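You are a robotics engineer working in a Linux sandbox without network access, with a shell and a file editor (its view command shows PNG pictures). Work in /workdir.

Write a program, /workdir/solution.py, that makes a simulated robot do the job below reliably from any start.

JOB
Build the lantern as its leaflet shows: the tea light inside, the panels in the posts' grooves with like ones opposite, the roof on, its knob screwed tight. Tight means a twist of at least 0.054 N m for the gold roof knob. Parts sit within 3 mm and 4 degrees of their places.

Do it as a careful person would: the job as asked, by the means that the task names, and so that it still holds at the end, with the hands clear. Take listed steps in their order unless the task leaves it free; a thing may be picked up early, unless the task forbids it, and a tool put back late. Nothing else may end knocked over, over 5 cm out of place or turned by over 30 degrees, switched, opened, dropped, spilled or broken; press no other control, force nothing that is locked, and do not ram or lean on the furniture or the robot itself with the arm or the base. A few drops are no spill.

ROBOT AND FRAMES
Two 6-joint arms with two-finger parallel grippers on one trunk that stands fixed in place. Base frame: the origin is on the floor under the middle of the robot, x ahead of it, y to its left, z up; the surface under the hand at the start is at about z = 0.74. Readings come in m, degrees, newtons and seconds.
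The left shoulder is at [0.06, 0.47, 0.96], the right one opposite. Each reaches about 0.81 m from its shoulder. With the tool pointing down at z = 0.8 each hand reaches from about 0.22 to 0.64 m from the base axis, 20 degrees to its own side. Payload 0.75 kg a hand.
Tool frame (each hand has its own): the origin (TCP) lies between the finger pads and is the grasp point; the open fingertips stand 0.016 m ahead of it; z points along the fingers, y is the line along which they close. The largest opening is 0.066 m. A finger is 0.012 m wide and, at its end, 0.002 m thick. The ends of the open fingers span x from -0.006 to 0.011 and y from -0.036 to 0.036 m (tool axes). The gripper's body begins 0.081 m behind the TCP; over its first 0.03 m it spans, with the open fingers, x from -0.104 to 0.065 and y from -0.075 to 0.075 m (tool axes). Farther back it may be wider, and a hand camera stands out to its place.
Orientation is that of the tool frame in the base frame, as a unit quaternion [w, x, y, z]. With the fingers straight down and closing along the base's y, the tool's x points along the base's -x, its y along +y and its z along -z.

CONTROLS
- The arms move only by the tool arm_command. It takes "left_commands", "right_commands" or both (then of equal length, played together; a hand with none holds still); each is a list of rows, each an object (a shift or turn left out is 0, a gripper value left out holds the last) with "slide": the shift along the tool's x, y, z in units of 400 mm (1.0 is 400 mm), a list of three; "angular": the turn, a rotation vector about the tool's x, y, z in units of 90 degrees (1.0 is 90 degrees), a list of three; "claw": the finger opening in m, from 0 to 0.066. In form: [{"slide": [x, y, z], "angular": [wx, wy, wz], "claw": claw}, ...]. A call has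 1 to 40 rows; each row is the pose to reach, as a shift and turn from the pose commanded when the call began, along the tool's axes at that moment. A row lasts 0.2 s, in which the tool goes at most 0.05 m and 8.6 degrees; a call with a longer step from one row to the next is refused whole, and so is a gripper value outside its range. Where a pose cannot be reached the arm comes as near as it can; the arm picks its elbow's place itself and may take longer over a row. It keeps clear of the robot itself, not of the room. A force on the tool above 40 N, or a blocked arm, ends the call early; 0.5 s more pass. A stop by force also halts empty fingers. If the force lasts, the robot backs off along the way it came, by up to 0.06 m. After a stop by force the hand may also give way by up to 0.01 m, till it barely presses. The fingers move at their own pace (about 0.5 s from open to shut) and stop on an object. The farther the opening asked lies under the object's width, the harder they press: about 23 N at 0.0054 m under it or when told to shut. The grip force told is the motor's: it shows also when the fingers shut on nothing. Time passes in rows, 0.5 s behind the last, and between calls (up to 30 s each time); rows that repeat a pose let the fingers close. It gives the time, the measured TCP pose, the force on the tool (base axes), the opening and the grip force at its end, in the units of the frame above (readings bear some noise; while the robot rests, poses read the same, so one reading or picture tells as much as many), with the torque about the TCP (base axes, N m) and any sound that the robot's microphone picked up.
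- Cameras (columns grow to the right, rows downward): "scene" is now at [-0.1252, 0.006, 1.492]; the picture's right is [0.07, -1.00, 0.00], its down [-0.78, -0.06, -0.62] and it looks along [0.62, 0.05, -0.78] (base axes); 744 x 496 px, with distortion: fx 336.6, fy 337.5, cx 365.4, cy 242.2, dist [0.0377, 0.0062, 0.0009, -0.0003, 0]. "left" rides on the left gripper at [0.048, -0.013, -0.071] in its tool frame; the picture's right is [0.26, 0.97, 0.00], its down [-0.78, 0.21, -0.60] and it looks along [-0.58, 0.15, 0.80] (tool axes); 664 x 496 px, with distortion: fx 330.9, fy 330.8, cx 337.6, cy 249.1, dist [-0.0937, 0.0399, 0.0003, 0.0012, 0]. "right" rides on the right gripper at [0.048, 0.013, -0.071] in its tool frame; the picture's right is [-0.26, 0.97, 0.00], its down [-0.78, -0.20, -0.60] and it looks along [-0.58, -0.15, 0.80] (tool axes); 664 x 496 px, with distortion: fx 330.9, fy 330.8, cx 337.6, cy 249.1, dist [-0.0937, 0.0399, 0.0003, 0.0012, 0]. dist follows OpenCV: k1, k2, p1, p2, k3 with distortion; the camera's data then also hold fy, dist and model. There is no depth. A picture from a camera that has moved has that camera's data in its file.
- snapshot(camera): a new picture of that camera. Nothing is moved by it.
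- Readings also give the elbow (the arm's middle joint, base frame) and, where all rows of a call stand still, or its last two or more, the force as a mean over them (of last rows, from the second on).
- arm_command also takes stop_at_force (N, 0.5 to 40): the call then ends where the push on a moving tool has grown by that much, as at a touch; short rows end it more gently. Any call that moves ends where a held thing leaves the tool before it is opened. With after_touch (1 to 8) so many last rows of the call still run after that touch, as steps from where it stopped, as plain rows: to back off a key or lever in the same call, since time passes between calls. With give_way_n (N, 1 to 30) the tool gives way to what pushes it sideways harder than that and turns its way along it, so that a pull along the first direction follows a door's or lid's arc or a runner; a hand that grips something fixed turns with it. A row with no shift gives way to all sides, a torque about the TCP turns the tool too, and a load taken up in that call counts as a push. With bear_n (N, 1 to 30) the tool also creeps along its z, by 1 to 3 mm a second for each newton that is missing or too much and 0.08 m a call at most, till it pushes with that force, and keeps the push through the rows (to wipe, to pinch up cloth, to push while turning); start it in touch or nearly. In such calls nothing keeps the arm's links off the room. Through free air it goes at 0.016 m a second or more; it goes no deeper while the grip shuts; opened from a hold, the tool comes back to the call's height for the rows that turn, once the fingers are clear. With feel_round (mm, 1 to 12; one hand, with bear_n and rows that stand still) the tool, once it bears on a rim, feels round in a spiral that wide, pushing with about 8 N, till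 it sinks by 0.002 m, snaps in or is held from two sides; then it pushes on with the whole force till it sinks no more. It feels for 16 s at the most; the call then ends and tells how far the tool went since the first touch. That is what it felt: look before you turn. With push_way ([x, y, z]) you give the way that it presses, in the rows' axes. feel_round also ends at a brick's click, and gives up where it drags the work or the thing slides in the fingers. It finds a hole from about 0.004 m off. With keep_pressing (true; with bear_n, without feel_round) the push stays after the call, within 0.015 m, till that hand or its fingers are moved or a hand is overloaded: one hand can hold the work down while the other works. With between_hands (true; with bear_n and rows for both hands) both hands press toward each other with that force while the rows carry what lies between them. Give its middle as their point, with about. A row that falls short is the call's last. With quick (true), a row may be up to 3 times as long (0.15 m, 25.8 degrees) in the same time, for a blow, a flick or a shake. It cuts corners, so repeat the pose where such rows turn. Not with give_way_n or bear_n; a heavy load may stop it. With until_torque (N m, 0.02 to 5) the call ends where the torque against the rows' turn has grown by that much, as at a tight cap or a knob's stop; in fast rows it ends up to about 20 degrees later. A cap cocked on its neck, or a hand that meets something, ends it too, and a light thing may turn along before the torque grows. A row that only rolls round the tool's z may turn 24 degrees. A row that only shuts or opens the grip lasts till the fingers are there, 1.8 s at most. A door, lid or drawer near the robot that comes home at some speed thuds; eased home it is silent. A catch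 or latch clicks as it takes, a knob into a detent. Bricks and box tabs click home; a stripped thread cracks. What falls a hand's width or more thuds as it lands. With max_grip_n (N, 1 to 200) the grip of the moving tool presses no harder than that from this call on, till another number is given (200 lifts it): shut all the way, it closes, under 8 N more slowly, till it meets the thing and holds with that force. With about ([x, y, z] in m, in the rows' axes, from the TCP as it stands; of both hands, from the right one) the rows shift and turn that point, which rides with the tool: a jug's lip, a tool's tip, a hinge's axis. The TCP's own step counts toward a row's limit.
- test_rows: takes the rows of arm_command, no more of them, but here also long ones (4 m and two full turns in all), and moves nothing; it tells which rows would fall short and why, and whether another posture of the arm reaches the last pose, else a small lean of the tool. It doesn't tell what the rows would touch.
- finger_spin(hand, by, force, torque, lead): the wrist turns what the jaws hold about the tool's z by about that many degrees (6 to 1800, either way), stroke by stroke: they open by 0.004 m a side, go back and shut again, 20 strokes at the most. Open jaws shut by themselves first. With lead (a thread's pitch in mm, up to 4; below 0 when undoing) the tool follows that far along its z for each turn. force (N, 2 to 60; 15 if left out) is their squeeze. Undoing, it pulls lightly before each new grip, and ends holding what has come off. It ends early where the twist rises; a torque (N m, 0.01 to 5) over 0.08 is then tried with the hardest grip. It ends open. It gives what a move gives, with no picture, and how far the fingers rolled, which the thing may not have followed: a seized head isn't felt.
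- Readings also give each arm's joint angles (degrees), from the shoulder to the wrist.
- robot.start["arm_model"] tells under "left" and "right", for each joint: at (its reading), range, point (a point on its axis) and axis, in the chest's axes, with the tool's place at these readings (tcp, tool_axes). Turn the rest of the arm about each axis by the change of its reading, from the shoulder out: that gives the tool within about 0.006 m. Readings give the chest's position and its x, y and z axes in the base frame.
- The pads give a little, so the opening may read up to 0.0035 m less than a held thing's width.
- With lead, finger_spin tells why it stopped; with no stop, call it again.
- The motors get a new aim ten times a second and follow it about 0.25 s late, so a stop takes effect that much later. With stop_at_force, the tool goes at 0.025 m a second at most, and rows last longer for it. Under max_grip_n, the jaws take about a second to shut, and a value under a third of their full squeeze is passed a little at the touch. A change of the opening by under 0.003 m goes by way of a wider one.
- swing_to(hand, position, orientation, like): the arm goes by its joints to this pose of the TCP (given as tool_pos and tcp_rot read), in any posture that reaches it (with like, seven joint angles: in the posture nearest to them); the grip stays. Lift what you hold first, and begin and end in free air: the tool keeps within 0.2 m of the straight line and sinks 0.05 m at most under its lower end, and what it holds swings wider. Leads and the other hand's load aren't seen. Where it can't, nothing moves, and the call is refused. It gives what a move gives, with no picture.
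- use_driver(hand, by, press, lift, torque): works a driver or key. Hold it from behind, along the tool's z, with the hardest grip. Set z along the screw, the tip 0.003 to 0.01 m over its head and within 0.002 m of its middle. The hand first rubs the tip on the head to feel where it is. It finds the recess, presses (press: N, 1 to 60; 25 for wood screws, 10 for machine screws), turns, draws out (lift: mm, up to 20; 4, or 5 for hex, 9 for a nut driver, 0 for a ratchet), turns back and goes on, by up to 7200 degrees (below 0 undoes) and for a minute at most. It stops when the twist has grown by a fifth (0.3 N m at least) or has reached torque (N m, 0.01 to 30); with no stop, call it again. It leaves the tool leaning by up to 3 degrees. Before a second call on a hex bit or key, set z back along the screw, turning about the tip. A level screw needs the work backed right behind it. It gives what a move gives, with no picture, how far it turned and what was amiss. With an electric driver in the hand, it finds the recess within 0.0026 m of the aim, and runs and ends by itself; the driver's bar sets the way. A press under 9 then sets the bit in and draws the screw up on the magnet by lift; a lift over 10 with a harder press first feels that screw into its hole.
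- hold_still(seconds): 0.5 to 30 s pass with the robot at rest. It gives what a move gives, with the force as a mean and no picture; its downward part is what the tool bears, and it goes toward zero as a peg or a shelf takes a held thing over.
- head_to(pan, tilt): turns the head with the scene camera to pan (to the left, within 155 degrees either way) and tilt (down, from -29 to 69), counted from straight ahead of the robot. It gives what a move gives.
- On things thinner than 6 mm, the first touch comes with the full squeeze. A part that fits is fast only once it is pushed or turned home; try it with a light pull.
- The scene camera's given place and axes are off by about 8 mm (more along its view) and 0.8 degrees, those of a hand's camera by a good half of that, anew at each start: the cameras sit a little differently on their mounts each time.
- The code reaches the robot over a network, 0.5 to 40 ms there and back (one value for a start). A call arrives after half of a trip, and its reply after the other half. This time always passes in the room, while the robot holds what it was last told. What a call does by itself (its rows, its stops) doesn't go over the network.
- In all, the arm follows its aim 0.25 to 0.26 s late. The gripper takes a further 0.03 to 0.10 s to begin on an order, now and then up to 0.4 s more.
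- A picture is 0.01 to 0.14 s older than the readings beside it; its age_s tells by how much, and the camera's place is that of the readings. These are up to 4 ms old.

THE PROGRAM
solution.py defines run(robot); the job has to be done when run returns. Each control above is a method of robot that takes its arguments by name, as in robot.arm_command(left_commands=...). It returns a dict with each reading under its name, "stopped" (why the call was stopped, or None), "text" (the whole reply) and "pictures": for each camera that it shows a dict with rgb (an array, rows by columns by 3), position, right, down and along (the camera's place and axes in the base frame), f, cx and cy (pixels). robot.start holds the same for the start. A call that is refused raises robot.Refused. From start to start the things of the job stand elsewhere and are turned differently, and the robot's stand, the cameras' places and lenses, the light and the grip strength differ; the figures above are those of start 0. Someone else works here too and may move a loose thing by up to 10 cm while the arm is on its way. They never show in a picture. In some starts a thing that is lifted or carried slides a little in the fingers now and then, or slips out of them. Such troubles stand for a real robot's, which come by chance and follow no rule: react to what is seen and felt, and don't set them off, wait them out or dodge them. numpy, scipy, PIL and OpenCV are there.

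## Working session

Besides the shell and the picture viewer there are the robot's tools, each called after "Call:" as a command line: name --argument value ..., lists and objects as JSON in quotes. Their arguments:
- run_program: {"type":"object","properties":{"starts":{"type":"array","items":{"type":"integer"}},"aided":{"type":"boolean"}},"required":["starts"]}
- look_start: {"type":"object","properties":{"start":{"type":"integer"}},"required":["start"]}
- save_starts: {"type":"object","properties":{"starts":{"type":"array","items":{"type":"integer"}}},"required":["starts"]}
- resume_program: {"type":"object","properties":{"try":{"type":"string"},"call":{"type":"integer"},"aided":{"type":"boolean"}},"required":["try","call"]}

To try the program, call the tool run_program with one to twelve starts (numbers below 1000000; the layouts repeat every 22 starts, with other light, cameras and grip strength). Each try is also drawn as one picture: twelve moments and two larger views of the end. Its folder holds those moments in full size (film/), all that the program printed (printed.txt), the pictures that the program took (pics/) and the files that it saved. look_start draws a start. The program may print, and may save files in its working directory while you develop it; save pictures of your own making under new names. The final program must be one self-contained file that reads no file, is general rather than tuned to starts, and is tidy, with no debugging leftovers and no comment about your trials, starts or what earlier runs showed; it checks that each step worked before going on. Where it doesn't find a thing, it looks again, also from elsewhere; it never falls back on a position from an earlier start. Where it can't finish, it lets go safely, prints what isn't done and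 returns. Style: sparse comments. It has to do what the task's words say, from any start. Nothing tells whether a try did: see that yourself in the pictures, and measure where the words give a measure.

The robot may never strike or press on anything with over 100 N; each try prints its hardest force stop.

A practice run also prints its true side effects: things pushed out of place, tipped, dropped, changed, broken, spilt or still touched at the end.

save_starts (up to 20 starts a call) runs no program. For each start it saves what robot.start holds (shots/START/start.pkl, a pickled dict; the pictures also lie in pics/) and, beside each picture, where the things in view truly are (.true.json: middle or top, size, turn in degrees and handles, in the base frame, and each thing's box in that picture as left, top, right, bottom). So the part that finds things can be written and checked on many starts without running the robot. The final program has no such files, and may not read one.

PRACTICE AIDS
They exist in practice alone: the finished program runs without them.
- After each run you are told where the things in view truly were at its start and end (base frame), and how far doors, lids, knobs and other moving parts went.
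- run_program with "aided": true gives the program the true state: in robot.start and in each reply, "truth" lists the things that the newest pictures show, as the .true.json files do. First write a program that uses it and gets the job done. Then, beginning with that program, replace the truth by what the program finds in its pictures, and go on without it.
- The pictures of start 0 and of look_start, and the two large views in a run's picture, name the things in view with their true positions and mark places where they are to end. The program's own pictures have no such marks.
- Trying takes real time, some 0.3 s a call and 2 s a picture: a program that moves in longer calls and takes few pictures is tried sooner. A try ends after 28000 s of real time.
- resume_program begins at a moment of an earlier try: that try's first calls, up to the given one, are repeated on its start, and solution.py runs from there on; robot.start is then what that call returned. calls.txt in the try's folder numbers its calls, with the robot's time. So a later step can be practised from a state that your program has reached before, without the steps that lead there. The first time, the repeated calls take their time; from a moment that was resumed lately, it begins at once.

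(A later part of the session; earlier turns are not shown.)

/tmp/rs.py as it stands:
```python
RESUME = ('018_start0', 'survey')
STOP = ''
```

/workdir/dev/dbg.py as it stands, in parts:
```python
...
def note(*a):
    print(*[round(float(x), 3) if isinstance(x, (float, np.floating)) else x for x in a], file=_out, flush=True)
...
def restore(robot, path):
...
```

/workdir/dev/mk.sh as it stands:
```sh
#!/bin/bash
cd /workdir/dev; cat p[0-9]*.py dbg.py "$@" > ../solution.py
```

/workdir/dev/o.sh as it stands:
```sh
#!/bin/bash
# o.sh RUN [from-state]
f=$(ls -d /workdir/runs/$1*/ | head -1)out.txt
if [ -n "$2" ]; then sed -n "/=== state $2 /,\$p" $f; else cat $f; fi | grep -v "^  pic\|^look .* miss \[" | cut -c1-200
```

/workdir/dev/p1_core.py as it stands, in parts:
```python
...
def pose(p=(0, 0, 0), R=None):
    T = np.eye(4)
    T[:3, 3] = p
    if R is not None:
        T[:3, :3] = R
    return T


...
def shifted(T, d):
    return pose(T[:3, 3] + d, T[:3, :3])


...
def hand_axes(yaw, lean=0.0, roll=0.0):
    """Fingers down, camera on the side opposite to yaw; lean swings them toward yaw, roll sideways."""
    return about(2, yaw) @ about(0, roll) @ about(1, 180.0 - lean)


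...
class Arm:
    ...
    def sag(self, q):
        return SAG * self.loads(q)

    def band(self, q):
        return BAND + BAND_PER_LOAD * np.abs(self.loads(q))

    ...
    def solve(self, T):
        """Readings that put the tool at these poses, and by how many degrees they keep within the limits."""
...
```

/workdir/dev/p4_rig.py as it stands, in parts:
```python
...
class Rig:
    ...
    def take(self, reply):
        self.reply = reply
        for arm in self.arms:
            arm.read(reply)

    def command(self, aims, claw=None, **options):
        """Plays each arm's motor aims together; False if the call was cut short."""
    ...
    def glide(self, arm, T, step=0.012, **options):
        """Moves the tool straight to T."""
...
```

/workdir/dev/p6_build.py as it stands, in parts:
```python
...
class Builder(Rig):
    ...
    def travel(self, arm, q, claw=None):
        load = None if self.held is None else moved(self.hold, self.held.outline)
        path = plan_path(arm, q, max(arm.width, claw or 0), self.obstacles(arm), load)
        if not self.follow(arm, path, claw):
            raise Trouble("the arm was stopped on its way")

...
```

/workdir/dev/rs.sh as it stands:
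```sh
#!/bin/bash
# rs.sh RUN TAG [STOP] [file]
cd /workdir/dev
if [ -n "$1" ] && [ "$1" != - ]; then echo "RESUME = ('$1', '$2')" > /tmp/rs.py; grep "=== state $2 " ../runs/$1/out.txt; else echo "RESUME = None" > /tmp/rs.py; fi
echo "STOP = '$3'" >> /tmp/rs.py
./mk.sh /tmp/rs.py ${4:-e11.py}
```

```bash
cd /workdir/dev; ./o.sh 025 post3 | head -120; cat ld.py; ls ../runs/025_start0 | head -40
```

```text
=== state post3 call 141 t 246.6
plan panel 1.893 [ 100.3  -150.09    0.     -0.11    1.45] -> [-2.15 -0.15 18.   -0.01  0.  ] lean -15.0 [ 0.  0. 78.]
close fit [ 100.22 -149.72   -0.     -0.03    3.74] 0.949 115.354
at grip [-0.36  0.2   0.06 -0.21 -0.68 -0.99]
width 1.6 [-0.37 -0.31 -0.11  1.02 -0.45 -1.81]
    TRUE panel(-40 3 z128 y-91 t0) 
held fit [ 0.3  -0.59 -0.17 -0.03 -0.25  3.01] 0.845 139.729
base fit [39.61 -0.48  0.   -0.03  0.  ] 0.946 64.0
  carry 122.0 [ 0.1  -0.45  0.12  1.31  1.19  1.36] [2. 1. 3.] 1.6
  carry 130.0 [-0.05 -0.03 -0.08  1.25  1.2   0.85] [-0. -1. -4.] 1.6
  carry 122.0 [ 0.04 -0.13 -0.07  2.65  0.61 -1.01] [1. 0. 3.] 1.6
  carry 130.0 [-0.17 -0.01 -0.02  0.45  0.8  -1.5 ] [-0. -0. -4.] 1.6
  carry 122.0 [ 0.06 -0.27  0.09  0.96  0.72 -1.64] [1. 1. 3.] 1.6
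  carry 111.0 [ 0.06 -0.21  0.02  0.96 -0.28 -0.75] [ 1. -0.  2.] 1.6
  carry 18.0 [ 0.14 -0.01  0.18 -0.11  0.1  -0.02] [2. 0. 3.] 1.6
  press 4 [ 0.25 -0.21 -0.01  0.99  0.27 -0.46] [ 4.  1. 13.]
    TRUE post(-42 -42 z5 y-180 t0) post(-41 42 z5 y89 t0) panel(-42 -0 z18 y-90 t0) 
check panel [-0.   -0.04  0.03 -0.01  0.   -0.02] 0.997 43.0
=== state panel0 call 161 t 272.3
plan panel 2.498 [100.41 150.16   0.     0.03   1.39] -> [81.61 -0.51 18.   -0.03  0.  ] lean -25.0 [ 0.  0. 84.]
close fit [100.19 149.81  -0.01  -0.15   3.72] 0.991 103.415
at grip [-0.35  0.16  0.11  0.35 -2.33 -2.16]
at grip [-0.07  0.02 -0.29  0.32 -1.91 -2.27]
width 1.5 [-0.09 -0.03 -0.31  0.24 -1.9  -1.29]
    TRUE panel(42 -1 z129 y-91 t0) 
held fit [-0.13 -0.04 -0.12 -1.17 -0.5   4.27] 0.931 130.375
base fit [39.61 -0.54  0.    0.02  0.  ] 0.993 28.0
  carry 122.0 [-0.03 -0.09  0.13  0.96 -0.42 -0.98] [10.  5.  1.] 1.5
  carry 111.0 [ 0.1  -0.18 -0.16  0.84  1.7   1.03] [4. 1. 8.] 1.8
  carry 18.0 [ 1.85 -1.44  0.09  4.39 12.76 17.06] [-1.  6. 15.] 1.8
  press 4 [ 3.12 -2.14 -0.3   7.59 19.26  8.85] [ 1.  5. 12.]
  press 9 [ 3.63 -2.43 -0.73  9.19 20.08  2.8 ] [ 2.  4. 15.]
    TRUE light(-1 -2 z15 y-149 t4) post(-43 -45 z5 y180 t4) post(-43 39 z11 y90 t4) post(41 40 z12 y0 t2) panel(42 -16 z27 y91 t96) panel(-43 -4 z19 y-90 t4) 
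check panel [-0.12  0.4   1.02  0.11  0.    0.21] 0.846 37.944
=== state panel1 call 179 t 298.0
plan panel 1.876 [  60.4  -270.02    0.      0.33    1.67] -> [ 39.63 -42.54  18.    90.02   0.  ] lean -15.0 [ 0.  0. 84.]
close fit [  61.06 -269.77    0.02    2.11    2.07] 0.667 117.35
at grip [ 0.09  0.48 -0.13 -1.88 -0.55 -1.61]
at grip [-0.09 -0.16 -0.22  0.03  0.52  1.34]
width 1.6 [ 0.   -0.45 -0.35  0.8   0.63  2.4 ]
    TRUE panel(-2 -42 z133 y1 t0) panel(-44 -4 z19 y-90 t4) 
held fit [ 0.34 -0.47 -0.15 -0.73 -0.38  0.51] 0.904 145.045
base fit [39.61 -0.08  0.    0.18  0.  ] 0.051 6.0
  carry 122.0 [-0.01  0.12  0.03 -0.19 -1.45 -1.28] [1. 1. 3.] 1.4
  carry 130.0 [-0.07  0.08  0.    0.8   0.01 -0.69] [-0. -0. -4.] 1.4
  carry 122.0 [-0.26  0.23  0.04  0.3   0.66 -0.29] [2. 1. 3.] 1.4
  carry 111.0 [ 0.32 -0.55 -0.18  3.8   1.11  5.32] [ 3.  2. 10.] 1.4
  carry 130.0 [-0.18  0.04  0.02 -0.92  0.7  -0.58] [-0. -0. -5.] 1.4
    TRUE light(0 -2 z15 y-149 t4) post(-42 -45 z5 y179 t4) post(-42 39 z11 y90 t4) post(42 40 z12 y0 t2) panel(43 -16 z26 y91 t96) panel(-6 -41 z127 y0 t6) panel(-42 -4 z19 y-91 t4) 
held fit [-0.56  5.33  0.04  6.67 -0.02  2.28] 0.839 165.79
base fit [39.61  0.51  0.    0.36  0.  ] 0.436 7.0
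  carry 122.0 [ 0.38  0.03 -0.   -0.1   1.43  0.53] [8. 4. 1.] 1.4
  carry 130.0 [ 0.08  0.08  0.26 -0.34  0.72 -0.63] [-0. -0. -4.] 1.4
  carry 122.0 [ 0.01  0.15  0.2  -1.17  0.37 -2.13] [-0. -1.  2.] 1.4
  carry 111.0 [ 0.1  -0.42  0.08  2.24  0.62  3.49] [1. 1. 7.] 1.4
  carry 18.0 [ 0.31 -1.32  0.05  9.19 -0.49  7.92] [ 4.  2. 10.] 1.7
  press 4 [ 0.39 -1.76  0.04 10.66 -0.56  1.56] [4. 1. 8.]
  press 9 [ 0.21 -1.79 -0.03 11.13 -1.32 -2.23] [4. 2. 9.]
    TRUE light(-1 -1 z18 y-145 t6) post(-45 -45 z6 y-180 t6) post(-45 38 z12 y90 t6) post(39 37 z18 y0 t6) panel(-46 -4 z20 y-90 t6) 
check panel [ 1.78 -0.14 -0.83  0.   -0.64  1.43] 0.047 81.999
=== state crash call 206 t 337.3
import sys,glob,os
_src=''.join(open('/workdir/dev/'+f).read() for f in sorted(os.listdir('/workdir/dev')) if f[0]=='p' and f[1].isdigit() and f.endswith('.py'))+open('/workdir/dev/dbg.py').read()
open('/tmp/all_%d.py'%os.getpid(),'w').write(_src)
exec(compile(_src,'/tmp/all_%d.py'%os.getpid(),'exec'))
def rundir(run=None):
    if run is None: return sorted(glob.glob('/workdir/runs/*/'),key=os.path.getmtime)[-1]
    return sorted(glob.glob(f'/workdir/runs/{run}*/'))[-1]
def load(run=None,only=None):
    out={}
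    for f in sorted(glob.glob(rundir(run)+'pic[0-9]*.pkl')):
        n=int(f[-7:-4])
        if only and n not in only: continue
        d=pickle.load(open(f,'rb'))
        K=d['K']; p=Picture(dict(rgb=cv2.imdecode(d.pop('png'),1),f=K[0,0],fy=K[1,1],cx=K[0,2],cy=K[1,2],dist=d['dist'],right=[1,0,0],down=[0,1,0],along=[0,0,1],position=[0,0,0]))
        vars(p).update(d); p.number=n; out[n]=p
    return out
def sheet(ims,cols=3,sc=1,out='/tmp/m.png',rot=False,labels=None):
    o=[]
    for i,im in enumerate(ims):
        lab=labels[i] if labels else str(getattr(im,'number',''))
        im=getattr(im,'rgb',im)
        if rot: im=im[::-1,::-1]
        im=cv2.resize(im,None,fx=sc,fy=sc,interpolation=cv2.INTER_CUBIC if sc>1 else cv2.INTER_AREA)
        cv2.putText(im,lab,(4,14),0,0.5,(255,255,0),1); o.append(im)
    H=max(i.shape[0] for i in o);W=max(i.shape[1] for i in o)
    o=[np.pad(i,((0,H-i.shape[0]),(0,W-i.shape[1]),(0,0))) for i in o]
    while len(o)%cols: o.append(np.zeros_like(o[0]))
    cv2.imwrite(out,np.vstack([np.hstack(o[i:i+cols]) for i in range(0,len(o),cols)])[...,::-1])
def ortho(p,T,u0,u1,v0,v1,res,gamma=1):
    """view of the plane z=0 of frame T; u right, v up"""
    U,V=np.meshgrid(np.arange(u0,u1,res)+res/2,np.arange(v1,v0,-res)-res/2)
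    uv=p.project(moved(T,np.stack([U,V,0*U],-1))).astype(np.float32)
    im=cv2.remap(p.rgb,uv[...,0],uv[...,1],cv2.INTER_CUBIC)
    return (255*(im/255.)**gamma).astype(np.uint8)
def ticks(im,u0,u1,v0,v1,res,st):
    im=im.copy()
    for u in np.arange(math.ceil(u0/st)*st,u1,st):
        x=int(round((u-u0)/res)); im[::4,x:x+1]=(0,255,255); cv2.putText(im,'%g'%round(u*1e3,1),(x+1,im.shape[0]-3),0,0.35,(255,255,0),1)
    for v in np.arange(math.ceil(v0/st)*st,v1,st):
        y=int(round((v1-v)/res)); im[y:y+1,::4]=(0,255,255); cv2.putText(im,'%g'%round(v*1e3,1),(1,y-1),0,0.35,(255,255,0),1)
    return im
U6=np.array([57.3]*3+[1e3]*3)
def overlay(shape,T,p,sc=4,others=(),pad=25,size=None):
    e=Edges(shape,T,p,others)
    if not len(e.uv): return np.zeros((50,50,3),np.uint8)
    e.search(4)
    lo=np.maximum(e.uv.min(0)-pad,0).astype(int); hi=np.minimum(e.uv.max(0)+pad,p.rgb.shape[1::-1]).astype(int)
    if size: sc=size/max(hi-lo)
    im=cv2.resize((255*(p.rgb[lo[1]:hi[1],lo[0]:hi[0]]/255.)**0.75).astype(np.uint8),None,fx=sc,fy=sc,interpolation=cv2.INTER_CUBIC)
    m=np.minimum(1,2*(e.strengths*np.exp(-0.5*e.offsets**2)).max(1))
    for uv,k,w,o in zip(e.uv,m,e.weight,e.open):
        c=(0,0,255) if not o or w==0 else (int(255*(1-k)),int(255*k),0)
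        cv2.circle(im,tuple((((uv-lo+0.5)*sc-0.5)*16).round().astype(int).tolist()),16,c,-1,cv2.LINE_AA,4)
    return im[::-1,::-1].copy()
def show(T): return np.r_[T[:3,3]*1e3,yaw_of(T),tilt_of(T)]
if __name__=='__main__':
    n=list(map(int,sys.argv[4:])); P=load(None if sys.argv[1]=='-' else sys.argv[1],n)
    sheet([P[i] for i in n],int(sys.argv[2]),float(sys.argv[3]),rot=True)
calls.txt
film
film.png
out.txt
pic001.pkl
pic002.pkl
pic003.pkl
pic004.pkl
pic005.pkl
pic006.pkl
pic007.pkl
pic008.pkl
pic009.pkl
pic010.pkl
pic011.pkl
pic012.pkl
pic013.pkl
pic014.pkl
pic015.pkl
pic016.pkl
pic017.pkl
pic018.pkl
pic019.pkl
pic020.pkl
pic021.pkl
pic022.pkl
pic023.pkl
pic024.pkl
pic025.pkl
pic026.pkl
pic027.pkl
pic028.pkl
pic029.pkl
pic030.pkl
pics
printed.txt
solution.py
state_crash.pkl
state_in.pkl
state_light.pkl
```

```bash
cd /workdir/dev; ./o.sh 025 | sed -n '/=== state in /,/=== state post3/p' | head -120; grep -n "pic " ../runs/025_start0/out.txt | tail -14; python3 ld.py 025 3 0.75 22 23 24 25 26 27
```

```text
=== state in call 45 t 103.6
plan tea light 2.009 [ -40.04 -101.      0.      0.      0.  ] -> [  40.    0.   12. -150.    0.] lean -10.0 [ 0.   0.  16.5]
close fit [-38.54 -99.13   0.     0.     0.  ] 0.978 140.255
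at grip [-0.19  0.06 -0.13 -0.89 -0.11  0.03]
width 36.1 [-0.06 -0.12 -0.11 -0.06  0.68 -0.12]
    TRUE light(-3 -1 z32 y-147 t0) 
held fit [ 0.38  0.56  0.33  0.9  -0.32 -0.89] 0.771 121.178
base fit [39.97  0.25  0.    0.07  0.  ] 0.981 111.0
  carry 22.0 [-0.47  0.41 -0.06 -0.87 -3.32 -2.13] [-6. -2.  2.] 36.1
  carry 30.0 [-0.18  0.26 -0.35 -0.57  0.07  0.21] [-0. -0. -4.] 36.1
  carry 22.0 [-0.13  0.51 -0.29 -0.82 -2.   -2.54] [0. 0. 3.] 36.1
  carry 30.0 [-0.41  0.41 -0.31 -0.61 -1.26 -1.38] [-1. -1. -5.] 36.1
  carry 22.0 [-0.09  0.2   0.14 -1.03 -0.16 -0.7 ] [1. 0. 3.] 36.1
  carry 11.0 [-0.13  0.24  0.19 -1.2   0.04  0.54] [-0. -0.  5.] 36.1
  carry 12.0 [ 0.07  0.03 -0.46  0.11 -0.51 -0.  ] [ 7.  4. -3.] 36.1
  press 4 [ 0.19 -0.02 -0.67  0.09 -0.54 -0.13] [ 8.  4. -2.]
    TRUE light(-1 -1 z12 y-148 t0) 
check tea light [ 0.15 -0.09  0.   -0.89 -1.1  -0.53] 0.864 106.653
=== state light call 65 t 133.7
plan post 1.824 [ -90.15 -145.04    1.     -0.16    0.05] -> [  -1.98  -41.81    5.   -179.93    0.  ] lean -10.0 [ 0.  0. 88.]
close fit [ -89.67 -144.94    1.      0.18    0.13] 0.628 143.929
at grip [ 0.01 -0.19  0.11 -0.05 -0.78  0.12]
width 15.5 [ 0.11  0.01  0.12 -0.   -0.92 -0.72]
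    TRUE post(-41 -43 z33 y-180 t0) 
held fit [-0.42 -0.04  0.71  0.06  0.71 -0.46] 0.755 206.5
base fit [39.49 -0.3   0.   -0.1   0.  ] 0.894 161.097
  carry 22.0 [-0.08  0.15 -0.11 -0.47  0.77 -1.08] [1. 1. 3.] 15.5
  carry 11.0 [ 0.17  0.29 -0.32 -0.18 -0.72 -1.1 ] [1. 0. 2.] 15.5
  carry 5.0 [ 0.15 -0.01 -0.13  0.16 -0.52  1.86] [1. 1. 3.] 15.5
  press 4 [-0.19 -0.15  0.35 -0.27 -0.73  0.12] [-1. -2.  9.]
    TRUE post(-42 -43 z5 y-179 t0) 
check post [-0.21  0.06  0.55 -0.1  -0.05 -0.59] 0.895 135.41
=== state post0 call 81 t 158.5
plan post 1.852 [ -89.77 -194.97    1.     -0.15    0.1 ] -> [-2.44 41.77  5.   89.9   0.  ] lean -15.0 [ 0.  0. 88.]
close fit [ -89.65 -194.8     1.      0.93    0.14] 0.687 156.615
at grip [ 0.02  0.19 -0.01  0.53  0.06  0.29]
width 15.2 [0.   0.16 0.06 0.62 0.   0.  ]
    TRUE post(-44 44 z34 y90 t0) 
held fit [ 0.33 -0.03  1.64  0.22 -0.   -0.59] 0.845 222.672
base fit [39.5  -0.46  0.   -0.02  0.  ] 0.959 153.666
  carry 22.0 [-0.03  0.18  0.15  0.61 -0.46  0.36] [0. 1. 3.] 15.2
  carry 11.0 [ 0.33 -0.43  0.32  3.42  1.98  6.37] [ 1. -0. 11.] 15.2
  carry 30.0 [-0.02  0.18 -0.03 -0.14  0.43 -0.43] [ 0. -1. -5.] 15.2
    TRUE post(-43 42 z29 y92 t2) 
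held fit [ 0.61  2.   -0.76  2.92 -1.08 -0.94] 0.833 233.084
base fit [39.47 -0.42  0.   -0.02  0.  ] 0.929 149.748
  carry 22.0 [0.12 0.11 0.09 0.51 0.84 2.27] [ 7.  4. -2.] 15.2
  carry 11.0 [-0.   -0.07  0.33 -0.01  0.52  0.57] [2. 0. 4.] 15.2
  carry 5.0 [-0.09  0.2  -0.01 -0.4  -0.03 -0.18] [1. 1. 5.] 15.2
  press 4 [ 0.08 -0.27  0.01  1.46  0.26 -0.45] [ 1.  4. 12.]
    TRUE post(-42 -42 z5 y-179 t0) post(-42 41 z5 y91 t0) 
check post [-0.05 -0.02  0.54  0.02 -0.01  0.24] 0.954 166.703
=== state post1 call 101 t 187.5
plan post 2.022 [ -90.04 -245.02    1.     90.14    0.05] -> [ 81.45 -42.44   5.   -90.02   0.  ] lean -15.0 [ 0.  0. 88.]
close fit [ -89.82 -244.9     1.     90.65    0.25] 0.725 153.761
at grip [-0.12 -0.06 -0.08  0.38 -0.31 -1.14]
width 15.3 [-0.15  0.13 -0.12 -0.04 -0.4  -1.63]
    TRUE post(42 -41 z35 y-90 t0) 
held fit [-0.45  0.46  0.57  0.36  0.85 -0.47] 0.777 221.005
base fit [39.64 -0.05  0.   -0.03  0.  ] 0.902 78.812
  carry 22.0 [-0.35  0.12  0.    0.84 -1.54 -0.38] [2. 1. 3.] 15.3
  carry 30.0 [ 0.03 -0.18 -0.5   1.27 -0.31  0.46] [ 0.  0. -3.] 15.3
  carry 22.0 [ 0.04 -0.06 -0.01  0.64 -0.24 -0.48] [2. 0. 3.] 15.3
  carry 11.0 [ 0.32 -0.36 -0.2   1.76  1.68  6.02] [-0. -1. 10.] 15.4
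  carry 30.0 [-0.04 -0.3  -0.09  0.46  0.06 -1.  ] [-2.  0. -5.] 15.4
    TRUE light(0 -1 z12 y-148 t0) post(42 -42 z29 y-89 t1) 
held fit [-0.5   1.02 -0.04  1.52  0.69 -0.58] 0.755 225.089
base fit [39.67  0.11  0.    0.01  0.  ] 0.858 70.094
  carry 22.0 [-0.21 -0.13 -0.28 -0.23 -0.74 -0.33] [2. 1. 3.] 15.4
  carry 11.0 [ 0.07 -0.01 -0.32  0.45  0.27 -0.3 ] [1. 0. 2.] 15.4
  carry 5.0 [ 0.08  0.05  0.02  0.02  0.02 -0.28] [2. 0. 4.] 15.3
  press 4 [ 0.28 -0.01 -0.11  0.41  0.08 -0.6 ] [ 3.  1. 12.]
    TRUE light(-0 -1 z12 y-148 t0) post(-42 -41 z5 y-180 t0) post(-41 42 z5 y90 t0) post(42 -43 z5 y-90 t0) 
check post [-0.13 -0.14  0.4   0.74 -0.2  -0.28] 0.874 159.931
=== state post2 call 123 t 218.4
plan post 2.089 [ -90.21 -294.91    1.    -89.28    0.16] -> [81.66 42.11  5.    0.01  0.  ] lean -20.0 [ 0.  0. 88.]
close fit [ -89.61 -294.61    1.    -90.06    0.07] 0.728 271.467
at grip [ 0.   -0.03 -0.04  0.49  0.33  0.  ]
width 15.3 [ 0.   -0.07  0.12  0.62  0.5  -0.32]
    TRUE post(43 42 z34 y0 t1) 
held fit [ 0.06 -1.14 -0.16 -1.5  -0.22  1.62] 0.822 356.138
base fit [39.85 -0.16  0.   -0.01  0.  ] 0.973 67.0
  carry 22.0 [ 0.02  0.44  0.23 -2.5  -1.93 -2.7 ] [-2. -1.  0.] 15.3
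  carry 30.0 [ 0.07  0.1   0.06 -0.55 -0.61 -0.12] [ 2.  1. -3.] 15.3
  carry 22.0 [ 0.06 -0.03  0.25  0.13 -0.2   0.61] [1. 1. 2.] 15.3
  carry 11.0 [-0.09 -0.27  0.58  1.4   0.19  1.23] [2. 1. 2.] 15.3
  carry 5.0 [-0.07 -0.17  0.48  0.53  0.09 -0.07] [1. 0. 5.] 15.3
  press 4 [ 0.02 -0.25  0.25  0.8   0.15 -0.16] [ 2.  1. 10.]
    TRUE post(43 41 z5 y0 t0) 
check post [-0.13 -0.16  0.36 -0.02 -0.18  0.15] 0.882 239.202
=== state post3 call 141 t 246.6
117:  pic 17
123:  pic 18
128:  pic 19
139:  pic 20
145:  pic 21
150:  pic 22
163:  pic 23
169:  pic 24
175:  pic 25
185:  pic 26
191:  pic 27
197:  pic 28
207:  pic 29
219:  pic 30
```

View /workdir/runs/025_start0/film.png

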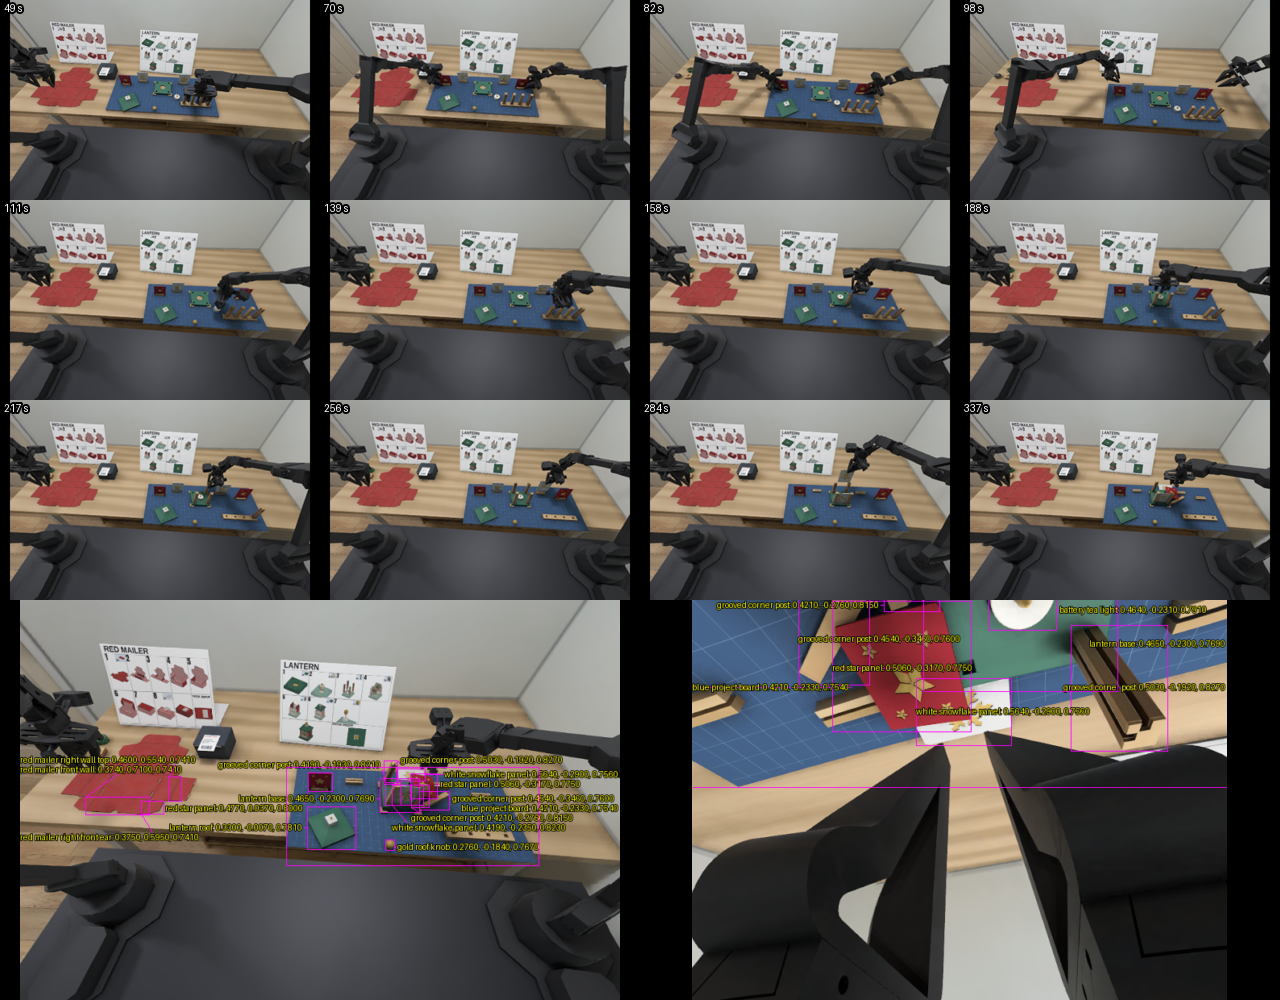

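View /tmp/m.png

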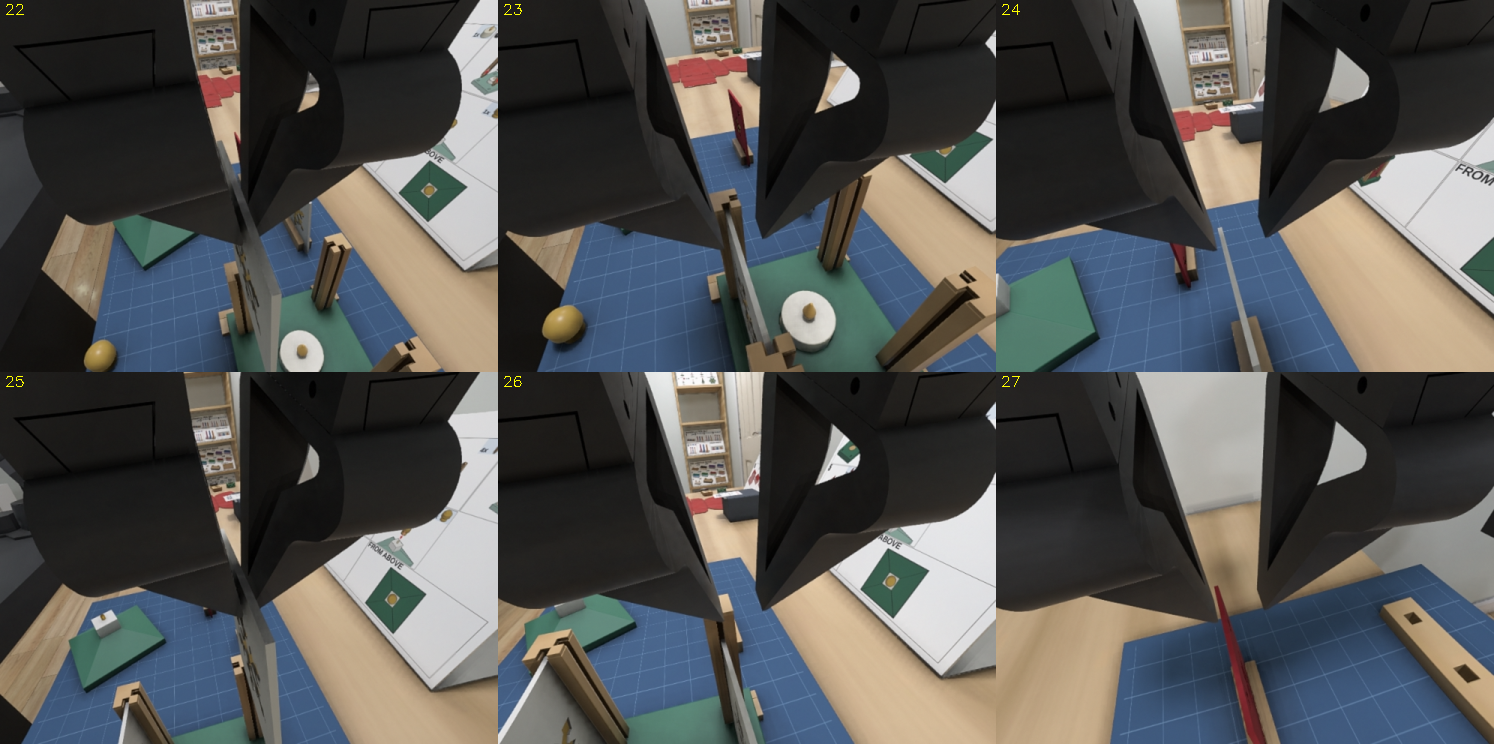

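```bash
cd /workdir/dev; for f in e3 e4 e5 e12; do echo "#### $f"; cat $f.py | cut -c1-220; done; grep -h "^look" ../runs/025_start0/out.txt | tail -22
```

```text
#### e3
def run(robot):
    e=Ex(robot); rng=np.random.default_rng(1)
    b=[t for t in robot.start['truth'] if t['name']=='blue project board'][0]['centre']
    swing(e,'left',[0.30,0.45,1.0],DOWN)
    for h,o in (('right','left'),('left','right')):
        n=0
        while n<26:
            p=np.array([b[0]+rng.uniform(-0.15,0.08),b[1]-SIDE[h]*rng.uniform(-0.05,0.3),rng.uniform(0.93,0.99)])
            R=tool(rng.uniform(-180,180),rng.uniform(0,40),rng.uniform(-180,180))
            q,D=ik(h,p,R)
            if D>0.6 or abs(q[5])>165 or q[4]<20 or q[4]>115 or abs(q[3])>80: continue
            al=R@[-0.58,0,0.8]; c=p+R@[0.048,0,-0.071]; g=c+al*(c[2]-0.752)/-al[2]
            if al[2]>-0.6 or abs(g[0]-b[0])>0.12 or abs(g[1]-b[1])>0.3: continue
            if swing(e,h,p,R) is None: continue
            e.snap(h,'cal'); n+=1
            if n%3==0:
                e.go(h,p+rng.uniform(-0.02,0.02,3)*[1,1,0.5]-[0.02,0.02*SIDE[h],0],R@rv(rng.uniform(-0.08,0.08,3))); e.snap(h,'cal')
        swing(e,h,[0.30,-SIDE[h]*0.45,1.0],DOWN)
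    e.save()
#### e4
def run(robot):
    np.set_printoptions(precision=2,suppress=True,linewidth=200)
    e=Ex(robot); h='right'
    p,R=np.array([0.45,-0.1,0.93]),tool(0,10,0)
    swing(e,h,p,R); q0=ik(h,p,R)[0]
    def show(t):
        pm,Rm=e.pose(h)
        print(t.ljust(14),e.last['time_s'],joints(e.last,h)-ik(h,*e.cmd[h])[0],(pm-e.cmd[h][0])*1e3,e.last[h+'_ft_force'])
    band=np.array([0.3,1.45,0.5,0.4,0.42,0.4])
    for rep,n,a in ((1,16,1.3),(2,10,1.3),(2,20,1.3),(1,40,1.3)):
      for sgn in (1,-1,1):
        jrows(e,h,[q0+band*sgn*k for k in (0.7,1.4,2,2)]); jrows(e,h,[q0+band*sgn*k for k in (1,0)])
        qs=[q0+band*np.array([1,1,-1,1,1,1])*(-1)**i*a*(1-0.5*i/(n-1))*(i<n-1) for i in range(n) for _ in range(rep)]
        jrows(e,h,qs); show('dither%d %d'%(rep,n))
    e.rec('h',robot.hold_still(seconds=5)); show('hold')
    for n in (3,8,20):
      for k in range(3):
        e.go(h,p+[0,0,0.04],R)
        qs=[ik(h,p+[0,0,0.04*(1-(i+1)/n)],R)[0] for i in range(n)]
        jrows(e,h,qs); show('down%d'%n)
    for k in range(12):
        jrows(e,h,[ik(h,p+[0,0,-0.002*(k+1)],R)[0]]); show('step')
    e.save()
#### e5


def run(robot):
    rig = Rig(robot); L, Rr = rig.left, rig.right
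    b = [t for t in robot.start['truth'] if t['name'] == 'blue project board'][0]['centre']
    for a in rig.arms: a.told_stand = pose([-b[0], -b[1], -0.752])
    def park(a): rig.swing(a, a.solve(pose([0.3 - b[0], -a.sign * 0.42 - b[1], 0.26], hand_axes(0)))[0])
    def sw(a, p, R):
        q, room = a.solve(pose(p, R)); note('swing', q, room); rig.swing(a, q)
    def gl(a, p, R, fix=1, **k):
        T = pose(p, R); rig.glide(a, T, **k); note('glide', gap(T, a.tool()) * ([57.3] * 3 + [1e3] * 3), a.force)
        for _ in range(fix):
            rig.glide(a, T); note('   fix', gap(T, a.tool()) * ([57.3] * 3 + [1e3] * 3))
    for a, o in ((L, Rr), (Rr, L)):
        park(o); s = -a.sign
        for p, yaw, lean in (([-0.07, s * 0.06, 0.2], -s * 30, 0), ([-0.05, s * 0.15, 0.2], -s * 90, 0), ([-0.0, s * 0.15, 0.2], -s * 170, -10), ([-0.05, s * 0.15, 0.2], s * 30, -20), ([0.0, s * 0.12, 0.2], s * 100, -35)
            sw(a, p, hand_axes(yaw, lean)); rig.look(a)
        note(a.cal * np.r_[[57.3] * 3, [1e3] * 3, [1] * 6, [57.3] * 3, [1e3] * 3, 1, 1])
    P = np.array([-0.09, -0.145, 0.1]); R = hand_axes(0, 0)
    sw(Rr, P + [0, 0, 0.08], R); rig.grip(Rr, 0.04)
    gl(Rr, P + [0, 0, 0.04], R); rig.look(Rr)
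    gl(Rr, P, R, step=0.006); rig.look(Rr)
    rig.grip(Rr, 0.0); note('width', Rr.width, rig.reply['right_grip_force']); rig.look(Rr)
    gl(Rr, P + [0, 0, 0.03], R, step=0.006); note(rig.reply['text']); rig.look(Rr)
    gl(Rr, P + [0, 0, 0.12], R, fix=0)
    gl(Rr, [-0.08, 0.0, 0.2], R, fix=0); rig.look(Rr)
    # view it with the left camera
    sw(L, [-0.08, 0.2, 0.2], hand_axes(-90, 30)); rig.look(L)
    gl(L, [-0.08, 0.13, 0.12], hand_axes(-90, 30), fix=0); rig.look(L)
    gl(L, [-0.08, 0.04, 0.085], hand_axes(-90, 35), fix=0); rig.look(L)
    gl(Rr, [-0.08, 0.0, 0.2], hand_axes(45), fix=0); rig.look(L)
    gl(Rr, [-0.08, 0.0, 0.2], hand_axes(90), fix=0); rig.look(L)
    gl(L, [-0.08, 0.2, 0.15], hand_axes(-90, 45), fix=0); rig.look(L)
    gl(Rr, [-0.08, 0.0, 0.2], hand_axes(0), fix=0); rig.look(L)
    gl(L, [-0.08, 0.25, 0.2], hand_axes(-90, 20), fix=0)
    gl(Rr, [0.04 - 0.0425, -0.0425, 0.15], hand_axes(0), fix=1); rig.look(Rr); rig.look(L)
#### e12


def run(robot):
    b = restore(robot, '/workdir/runs/018_start0/state_survey.pkl'); log = []
    goals = b.plan_squeeze(np.eye(4))
    for arm, T in goals.items():
        b.travel(arm, arm.solve(shifted(T, 0.04 * UP))[0], 0); b.look(arm); b.glide(arm, T, 0.008)
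    def where():
        t = [t for t in robot.snapshot(camera='scene')['truth'] if 'post' in t['name'] or 'base' in t['name'] or 'panel' in t['name']]; note('BOARD', [(u['centre'], u['yaw']) for u in t[:2]])
    last = dict(goals); lift = dict.fromkeys(goals, 0.0)
    def step(sq, dx, dy=0, z=0):
        aims = {}
        for arm, T in goals.items():
            lift[arm] = np.clip(lift[arm] + 0.8 * (T[2, 3] - arm.tool()[2, 3]), -0.02, 0.02)
            goal = shifted(T, [dx, dy + arm.sign * sq, lift[arm] + z])
            path = arm.solve(np.array([nudged(last[arm], gap(last[arm], goal) * k / 4) for k in range(5)]))[0]
            aims[arm], last[arm] = arm.aims_for(path[1:], path[0]), goal
        ok = b.command(aims)
        log.append([(a.aim, a.q, a.force, a.torque, a.sag(a.q), a.band(a.q), a.way) for a in goals])
        note("  push", sq, dx, *[x for arm in goals for x in ((arm.tool() - goals[arm])[:3, 3] * 1e3, lift[arm] * 1e3, arm.force.round())])
    for sq in (0.008, 0.014, 0.02, 0.026, 0.032, 0.038): step(sq, 0)
    where()
    for dx in (-0.015, -0.03, -0.05, -0.07): step(0.038, dx)
    where()
    for dx in (-0.05, -0.03, -0.015, 0): step(0.038, dx)
    where()
    for sq in (0.032, 0.026, 0.02, 0.014, 0.008, 0): step(sq, 0)
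    pickle.dump(log, open('sq.pkl', 'wb'))
look right miss [ 0.   -0.02 -0.06 -0.01  0.07 -0.5 ]
look right miss [-0.01  0.07  0.09  0.14  0.16  0.11]
look right miss [-0.14  0.   -0.07  0.09  0.21 -0.08]
look right miss [ 0.    0.02  0.02  0.22  0.33 -0.29]
look right miss [-0.02  0.01 -0.06 -0.17 -0.08 -0.17]
look right miss [-0.1   0.09 -0.12  0.52  0.98  0.24]
look right miss [ 0.04 -0.04  0.04 -0.39 -0.08  0.13]
look right miss [ 0.04 -0.04 -0.07 -0.45 -0.03 -0.43]
look right miss [ 0.06  0.03  0.05  0.16 -0.15  0.1 ]
look right miss [ 0.04  0.17 -0.17  0.83  0.17  0.3 ]
look right miss [-0.09 -0.09 -0.02  0.01  0.37  0.  ]
look right miss [-0.01 -0.06 -0.11 -0.04  0.76 -0.44]
look right miss [ 0.19 -0.04 -0.05 -0.65 -0.83  0.1 ]
look right miss [ 0.22  0.05  0.14  1.09 -1.5   0.24]
look right miss [ 0.1   0.19  0.08  0.88 -0.49 -0.49]
look right miss [-0.15  0.    0.04  0.13  0.5   0.62]
look right miss [ 0.16 -0.06 -0.07 -0.19 -0.67  0.07]
look right miss [ 0.04 -0.07  0.01 -0.39 -0.31 -0.08]
look right miss [-0.19 -0.04  0.15 -0.04  1.23 -0.63]
look right miss [ 0.03 -0.14 -0.03 -0.71 -0.37  0.07]
look right miss [ 0.06 -0.1  -0.01 -0.66 -0.15 -0.43]
look right miss [ 0.03 -0.1   0.07 -0.47 -0.7  -0.23]
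```

```bash
cd /workdir/dev; cat > e13.py <<'EOF'


def run(robot):
    b = restore(robot, '/workdir/runs/%s/state_%s.pkl' % RESUME); a = b.right
    T = pose((0.082, 0, 0.215), hand_axes(90, -25))
    b.travel(a, a.solve(T)[0], 0.002); q0 = a.q.copy(); note('q0', q0, 'band', a.band(q0), 'trim', a.trim)
    s = np.array([1, -1, 1, 1, 1, 1.])
    def step(d, n=1, tag=''):
        q = a.q; b.command({a: [a.aim + d * (k + 1) / n for k in range(n)]})
        note(tag, 'dq', (a.q - q) * s, 'lag', (a.aim - a.q + a.sag(a.q)) * s)
    for rep in range(2):
        step(s * (2 * a.band(q0) + 0.5), 3, 'big ')
        for k in range(5): step(s * 0.04, 1, '+.04')
        q = a.q; b.take(robot.hold_still(seconds=3)); note('hold', (a.q - q) * s)
        for k in range(3): step(s * 0.04, 1, '+.04')
        for k in range(3): step(s * 0.15, 1, '+.15')
        for k in range(9): step(-s * a.band(q0) * 0.35, 1, '-.35b')
        for k in range(4): step(-s * 0.04, 1, '-.04')
        if rep == 0: b.glide(a, shifted(T, [-0.08, 0, 0])); q0 = a.q.copy(); note('q0', q0, a.band(q0))
EOF
./rs.sh 025_start0 post3 "" e13.py
```

```text
=== state post3 call 141 t 246.6
```

Call:
resume_program --try "025_start0" --call 141 --aided true

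```text
start 0: the program ran to its end; ended at 296 s after 54 calls; force stops 0; side effects: none; picture: runs/026_start0/film.png
truly, at the start (base frame, m): battery tea light middle [0.46, -0.081, 0.771], turned 3.0 degrees; grooved corner post middle [0.41, -0.125, 0.809], turned 0.0 degrees; grooved corner post middle [0.41, -0.175, 0.809], turned 0.0 degrees; grooved corner post middle [0.41, -0.225, 0.809], turned 90.0 degrees; grooved corner post middle [0.41, -0.275, 0.809], turned -90.0 degrees; white snowflake panel middle [0.599, 0.17, 0.8], turned -90.0 degrees; red star panel middle [0.559, -0.25, 0.8], turned -90.0 degrees; white snowflake panel middle [0.599, -0.13, 0.8], turned -90.0 degrees; red star panel middle [0.559, 0.29, 0.8], turned -90.0 degrees; lantern roof middle [0.403, 0.241, 0.781], turned -149.0 degrees; gold roof knob middle [0.356, 0.063, 0.767], turned -175.0 degrees; blue project board middle [0.5, 0.02, 0.754], turned -90.0 degrees; lantern base middle [0.54, 0.02, 0.761], turned -90.0 degrees
truly, at the end (base frame, m): battery tea light middle [0.462, -0.229, 0.783], turned -145.0 degrees; grooved corner post middle [0.412, -0.217, 0.778], turned -177.0 degrees; grooved corner post middle [0.476, -0.184, 0.778], turned 93.0 degrees; grooved corner post middle [0.486, -0.334, 0.768], turned 69.0 degrees; grooved corner post middle [0.455, -0.183, 0.794], turned 82.0 degrees; white snowflake panel middle [0.518, -0.08, 0.8], turned -90.0 degrees; red star panel middle [0.486, -0.5, 0.8], turned -90.0 degrees; white snowflake panel middle [0.525, -0.38, 0.8], turned -90.0 degrees; red star panel middle [0.477, 0.039, 0.8], turned -90.0 degrees; lantern roof middle [0.331, -0.004, 0.781], turned -151.0 degrees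; gold roof knob middle [0.277, -0.181, 0.767], turned -178.0 degrees; lantern base middle [0.461, -0.23, 0.761], turned -89.0 degrees; blue project board middle [0.421, -0.231, 0.754], turned -90.0 degrees; red mailer right front ear middle [0.375, 0.595, 0.741], turned to -0.0 degrees (shut 90.0, open 0.0); red mailer front wall middle [0.374, 0.71, 0.741], turned to 0.0 degrees (shut 90.0, open 0.0); red mailer right wall top middle [0.46, 0.554, 0.741], turned to 0.0 degrees (shut 90.0, open 0.0)
truly, parts that move: red mailer right front ear turns from 90 (shut) to 0 (open) degrees: -0 at the start, -0 to -0 on the way, -0 at the end; red mailer front wall turns from 90 (shut) to 0 (open) degrees: 0 at the start, 0 to 0 on the way, 0 at the end; red mailer right wall top turns from 90 (shut) to 0 (open) degrees: 0 at the start, 0 to 0 on the way, 0 at the end; red mailer right outer wall turns from 90 (shut) to 0 (open) degrees: -0 at the start, -0 to -0 on the way, -0 at the end; red mailer right inner wall turns from 90 (shut) to 0 (open) degrees: 0 at the start, 0 to 0 on the way, 0 at the end; red mailer right back ear turns from 90 (shut) to 0 (open) degrees: 0 at the start, 0 to 0 on the way, 0 at the end
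```

```bash
cd /workdir/dev; ./o.sh 026
```

```text
q0 [ 35.93  35.5   57.21 -19.59  96.27 -55.19] band [0.19 1.25 0.45 0.25 0.28 0.33] trim [[ 0.    0.    0.    0.    0.    0.  ]
 [-0.14 -0.2   0.05 -0.05 -0.22 -0.45]
 [-0.11 -0.23 -0.05  0.26 -0.23 -0.13]]
big  dq [0.73 0.86 0.87 0.63 1.28 0.38] lag [-0.08 -4.38 -8.76  0.06  6.5  -2.4 ]
+.04 dq [ 0.03  0.02  0.06 -0.05  0.01  0.01] lag [-0.08 -4.36 -8.78  0.15  6.53 -2.38]
+.04 dq [ 0.05  0.25  0.46  0.03 -0.13  0.11] lag [-0.09 -4.57 -9.2   0.17  6.71 -2.44]
+.04 dq [ 0.02  0.01  0.01 -0.01  0.01  0.01] lag [-0.06 -4.53 -9.17  0.22  6.74 -2.41]
+.04 dq [ 0.09  0.06  0.09  0.03 -0.02  0.1 ] lag [-0.11 -4.55 -9.22  0.24  6.8  -2.47]
+.04 dq [ 0.04  0.3   0.34  0.11 -0.01  0.09] lag [-0.11 -4.8  -9.53  0.17  6.85 -2.52]
hold [ 0.02  0.07 -0.05  0.1   0.07 -0.01]
+.04 dq [ 0.02  0.02 -0.01 -0.    0.13  0.03] lag [-0.11 -4.85 -9.42  0.11  6.7  -2.5 ]
+.04 dq [ 0.05  0.02 -0.01 -0.03  0.02  0.02] lag [-0.12 -4.84 -9.38  0.18  6.72 -2.48]
+.04 dq [ 0.04  0.01 -0.02 -0.01  0.01  0.01] lag [-0.12 -4.81 -9.32  0.23  6.75 -2.45]
+.15 dq [ 0.28  0.   -0.06  0.09  0.06  0.26] lag [-0.26 -4.66 -9.11  0.29  6.85 -2.56]
+.15 dq [-0.01  0.09  0.12  0.43  0.44 -0.03] lag [-0.1  -4.6  -9.08  0.    6.56 -2.38]
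+.15 dq [ 0.16 -0.04 -0.08  0.03  0.03  0.12] lag [-0.11 -4.41 -8.85  0.12  6.68 -2.35]
-.35b dq [ 0.02  0.04  0.05  0.06 -0.26  0.09] lag [-0.2  -4.89 -9.05 -0.02  6.84 -2.55]
-.35b dq [ 0.01 -0.02  0.01 -0.01  0.13 -0.01] lag [-0.27 -5.31 -9.22 -0.1   6.61 -2.66]
-.35b dq [-0.06  0.04  0.03  0.04 -0.1   0.03] lag [-0.28 -5.79 -9.41 -0.22  6.62 -2.8 ]
-.35b dq [-0.04 -0.01 -0.06 -0.11 -0.24 -0.01] lag [-0.32 -6.22 -9.5  -0.2   6.77 -2.91]
-.35b dq [-0.08 -0.15 -0.34  0.    0.21 -0.08] lag [-0.3  -6.51 -9.32 -0.29  6.46 -2.95]
-.35b dq [-0.09 -0.29 -0.11  0.01 -0.38 -0.1 ] lag [-0.28 -6.67 -9.36 -0.38  6.74 -2.96]
-.35b dq [-0.09 -0.47 -0.01 -0.16 -0.02 -0.41] lag [-0.25 -6.64 -9.51 -0.31  6.66 -2.67]
-.35b dq [-0.07 -0.4  -0.02 -0.07 -0.31  0.02] lag [-0.25 -6.69 -9.65 -0.32  6.87 -2.8 ]
-.35b dq [-0.09 -0.33 -0.19 -0.08  0.12 -0.1 ] lag [-0.22 -6.81 -9.61 -0.33  6.65 -2.81]
-.04 dq [-0.01 -0.27 -0.13 -0.   -0.02 -0.03] lag [-0.25 -6.58 -9.52 -0.36  6.63 -2.83]
-.04 dq [-0.04 -0.01 -0.07  0.06  0.    0.02] lag [-0.26 -6.6  -9.49 -0.47  6.59 -2.89]
-.04 dq [-0.   -0.13 -0.12 -0.01 -0.03 -0.09] lag [-0.29 -6.51 -9.41 -0.5   6.58 -2.83]
-.04 dq [-0.11 -0.2  -0.43 -0.06  0.1  -0.19] lag [-0.22 -6.36 -9.03 -0.48  6.44 -2.69]
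q0 [ 41.89  21.49  81.2  -18.16  88.57 -46.87] [0.19 1.17 0.45 0.25 0.28 0.33]
big  dq [1.1  2.62 1.17 0.66 0.93 1.17] lag [-0.48 -2.62 -5.79  0.87  5.55 -2.28]
+.04 dq [0.11 0.08 0.04 0.02 0.1  0.1 ] lag [-0.55 -2.65 -5.79  0.89  5.5  -2.33]
+.04 dq [0.01 0.05 0.11 0.29 0.08 0.21] lag [-0.52 -2.66 -5.86  0.64  5.45 -2.5 ]
+.04 dq [ 0.    0.12  0.17  0.11 -0.01  0.04] lag [-0.48 -2.74 -5.99  0.57  5.51 -2.5 ]
+.04 dq [ 0.    0.03  0.05 -0.   -0.02  0.  ] lag [-0.44 -2.73 -6.    0.61  5.57 -2.46]
+.04 dq [ 0.03  0.15  0.06  0.01 -0.   -0.03] lag [-0.43 -2.84 -6.02  0.64  5.61 -2.4 ]
hold [ 0.02  0.09  0.09 -0.02  0.04  0.03]
+.04 dq [ 0.1   0.01  0.02 -0.    0.01 -0.03] lag [-0.51 -2.9  -6.08  0.7   5.59 -2.36]
+.04 dq [ 0.03  0.02  0.16  0.05 -0.02  0.07] lag [-0.5  -2.88 -6.2   0.69  5.65 -2.4 ]
+.04 dq [ 0.07  0.03  0.08 -0.05 -0.02  0.01] lag [-0.54 -2.87 -6.24  0.78  5.71 -2.37]
+.15 dq [0.08 0.14 0.07 0.21 0.1  0.08] lag [-0.47 -2.86 -6.16  0.71  5.76 -2.29]
+.15 dq [0.25 0.04 0.01 0.2  0.34 0.22] lag [-0.56 -2.74 -6.02  0.66  5.56 -2.36]
+.15 dq [0.08 0.09 0.01 0.19 0.17 0.23] lag [-0.49 -2.68 -5.89  0.62  5.54 -2.45]
-.35b dq [ 0.05 -0.01 -0.01  0.01  0.2   0.06] lag [-0.61 -3.08 -6.03  0.52  5.24 -2.63]
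-.35b dq [-0.01  0.   -0.02 -0.01 -0.   -0.  ] lag [-0.67 -3.49 -6.18  0.44  5.14 -2.74]
-.35b dq [-0.01  0.02  0.03  0.   -0.19  0.01] lag [-0.73 -3.92 -6.36  0.35  5.23 -2.86]
-.35b dq [-0.07  0.   -0.19 -0.17 -0.05 -0.55] lag [-0.72 -4.33 -6.33  0.44  5.19 -2.42]
-.35b dq [-0.08 -0.02 -0.12 -0.02 -0.03 -0.  ] lag [-0.71 -4.72 -6.36  0.37  5.12 -2.53]
-.35b dq [-0.03 -0.36  0.   -0.   -0.21 -0.04] lag [-0.75 -4.78 -6.52  0.29  5.23 -2.61]
-.35b dq [-0.12 -0.83 -0.71 -0.07  0.19 -0.08] lag [-0.7  -4.37 -5.98  0.26  4.95 -2.65]
-.35b dq [-0.11 -0.16 -0.02 -0.02 -0.12 -0.03] lag [-0.66 -4.62 -6.11  0.2   4.97 -2.74]
-.35b dq [-0.07 -0.35  0.   -0.23 -0.27 -0.3 ] lag [-0.65 -4.68 -6.27  0.34  5.14 -2.56]
-.04 dq [ 0.01 -0.04 -0.03 -0.06  0.   -0.09] lag [-0.7  -4.68 -6.28  0.36  5.1  -2.51]
-.04 dq [-0.09 -0.15 -0.01 -0.07 -0.21 -0.1 ] lag [-0.65 -4.57 -6.31  0.39  5.27 -2.45]
-.04 dq [-0.03 -0.01 -0.01  0.04 -0.11 -0.01] lag [-0.66 -4.6  -6.34  0.31  5.35 -2.48]
-.04 dq [-0.05 -0.03 -0.08 -0.11  0.01  0.01] lag [-0.65 -4.61 -6.3   0.38  5.3  -2.53]
```

```bash
cd /workdir/runs; sed -n '1,3p;20,26p;138,146p' 025_start0/calls.txt | cut -c1-200; tail -2 025_start0/calls.txt | cut -c1-200; head -5 026_start0/calls.txt | cut -c1-200; head -c 600 026_start0/printed.txt; grep "=== state" 025_start0/out.txt
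```

```text
1 4.7 s arm_command
2 8.6 s arm_command
3 8.6 s snapshot
20 43.0 s snapshot
21 49.4 s arm_command
22 49.4 s snapshot
23 53.0 s arm_command
24 58.7 s arm_command
25 58.7 s snapshot
26 63.5 s arm_command
138 243.5 s arm_command
139 245.2 s arm_command
140 246.6 s arm_command
141 246.6 s snapshot
142 251.0 s arm_command
143 251.0 s snapshot
144 252.4 s arm_command
145 253.3 s arm_command
146 254.2 s arm_command
205 337.3 s arm_command
206 337.3 s snapshot
1 4.7 s arm_command
2 8.6 s arm_command
3 8.6 s snapshot
4 13.6 s arm_command
5 13.6 s snapshot
=== state in call 45 t 103.6
=== state light call 65 t 133.7
=== state post0 call 81 t 158.5
=== state post1 call 101 t 187.5
=== state post2 call 123 t 218.4
=== state post3 call 141 t 246.6
=== state panel0 call 161 t 272.3
=== state panel1 call 179 t 298.0
=== state crash call 206 t 337.3
```

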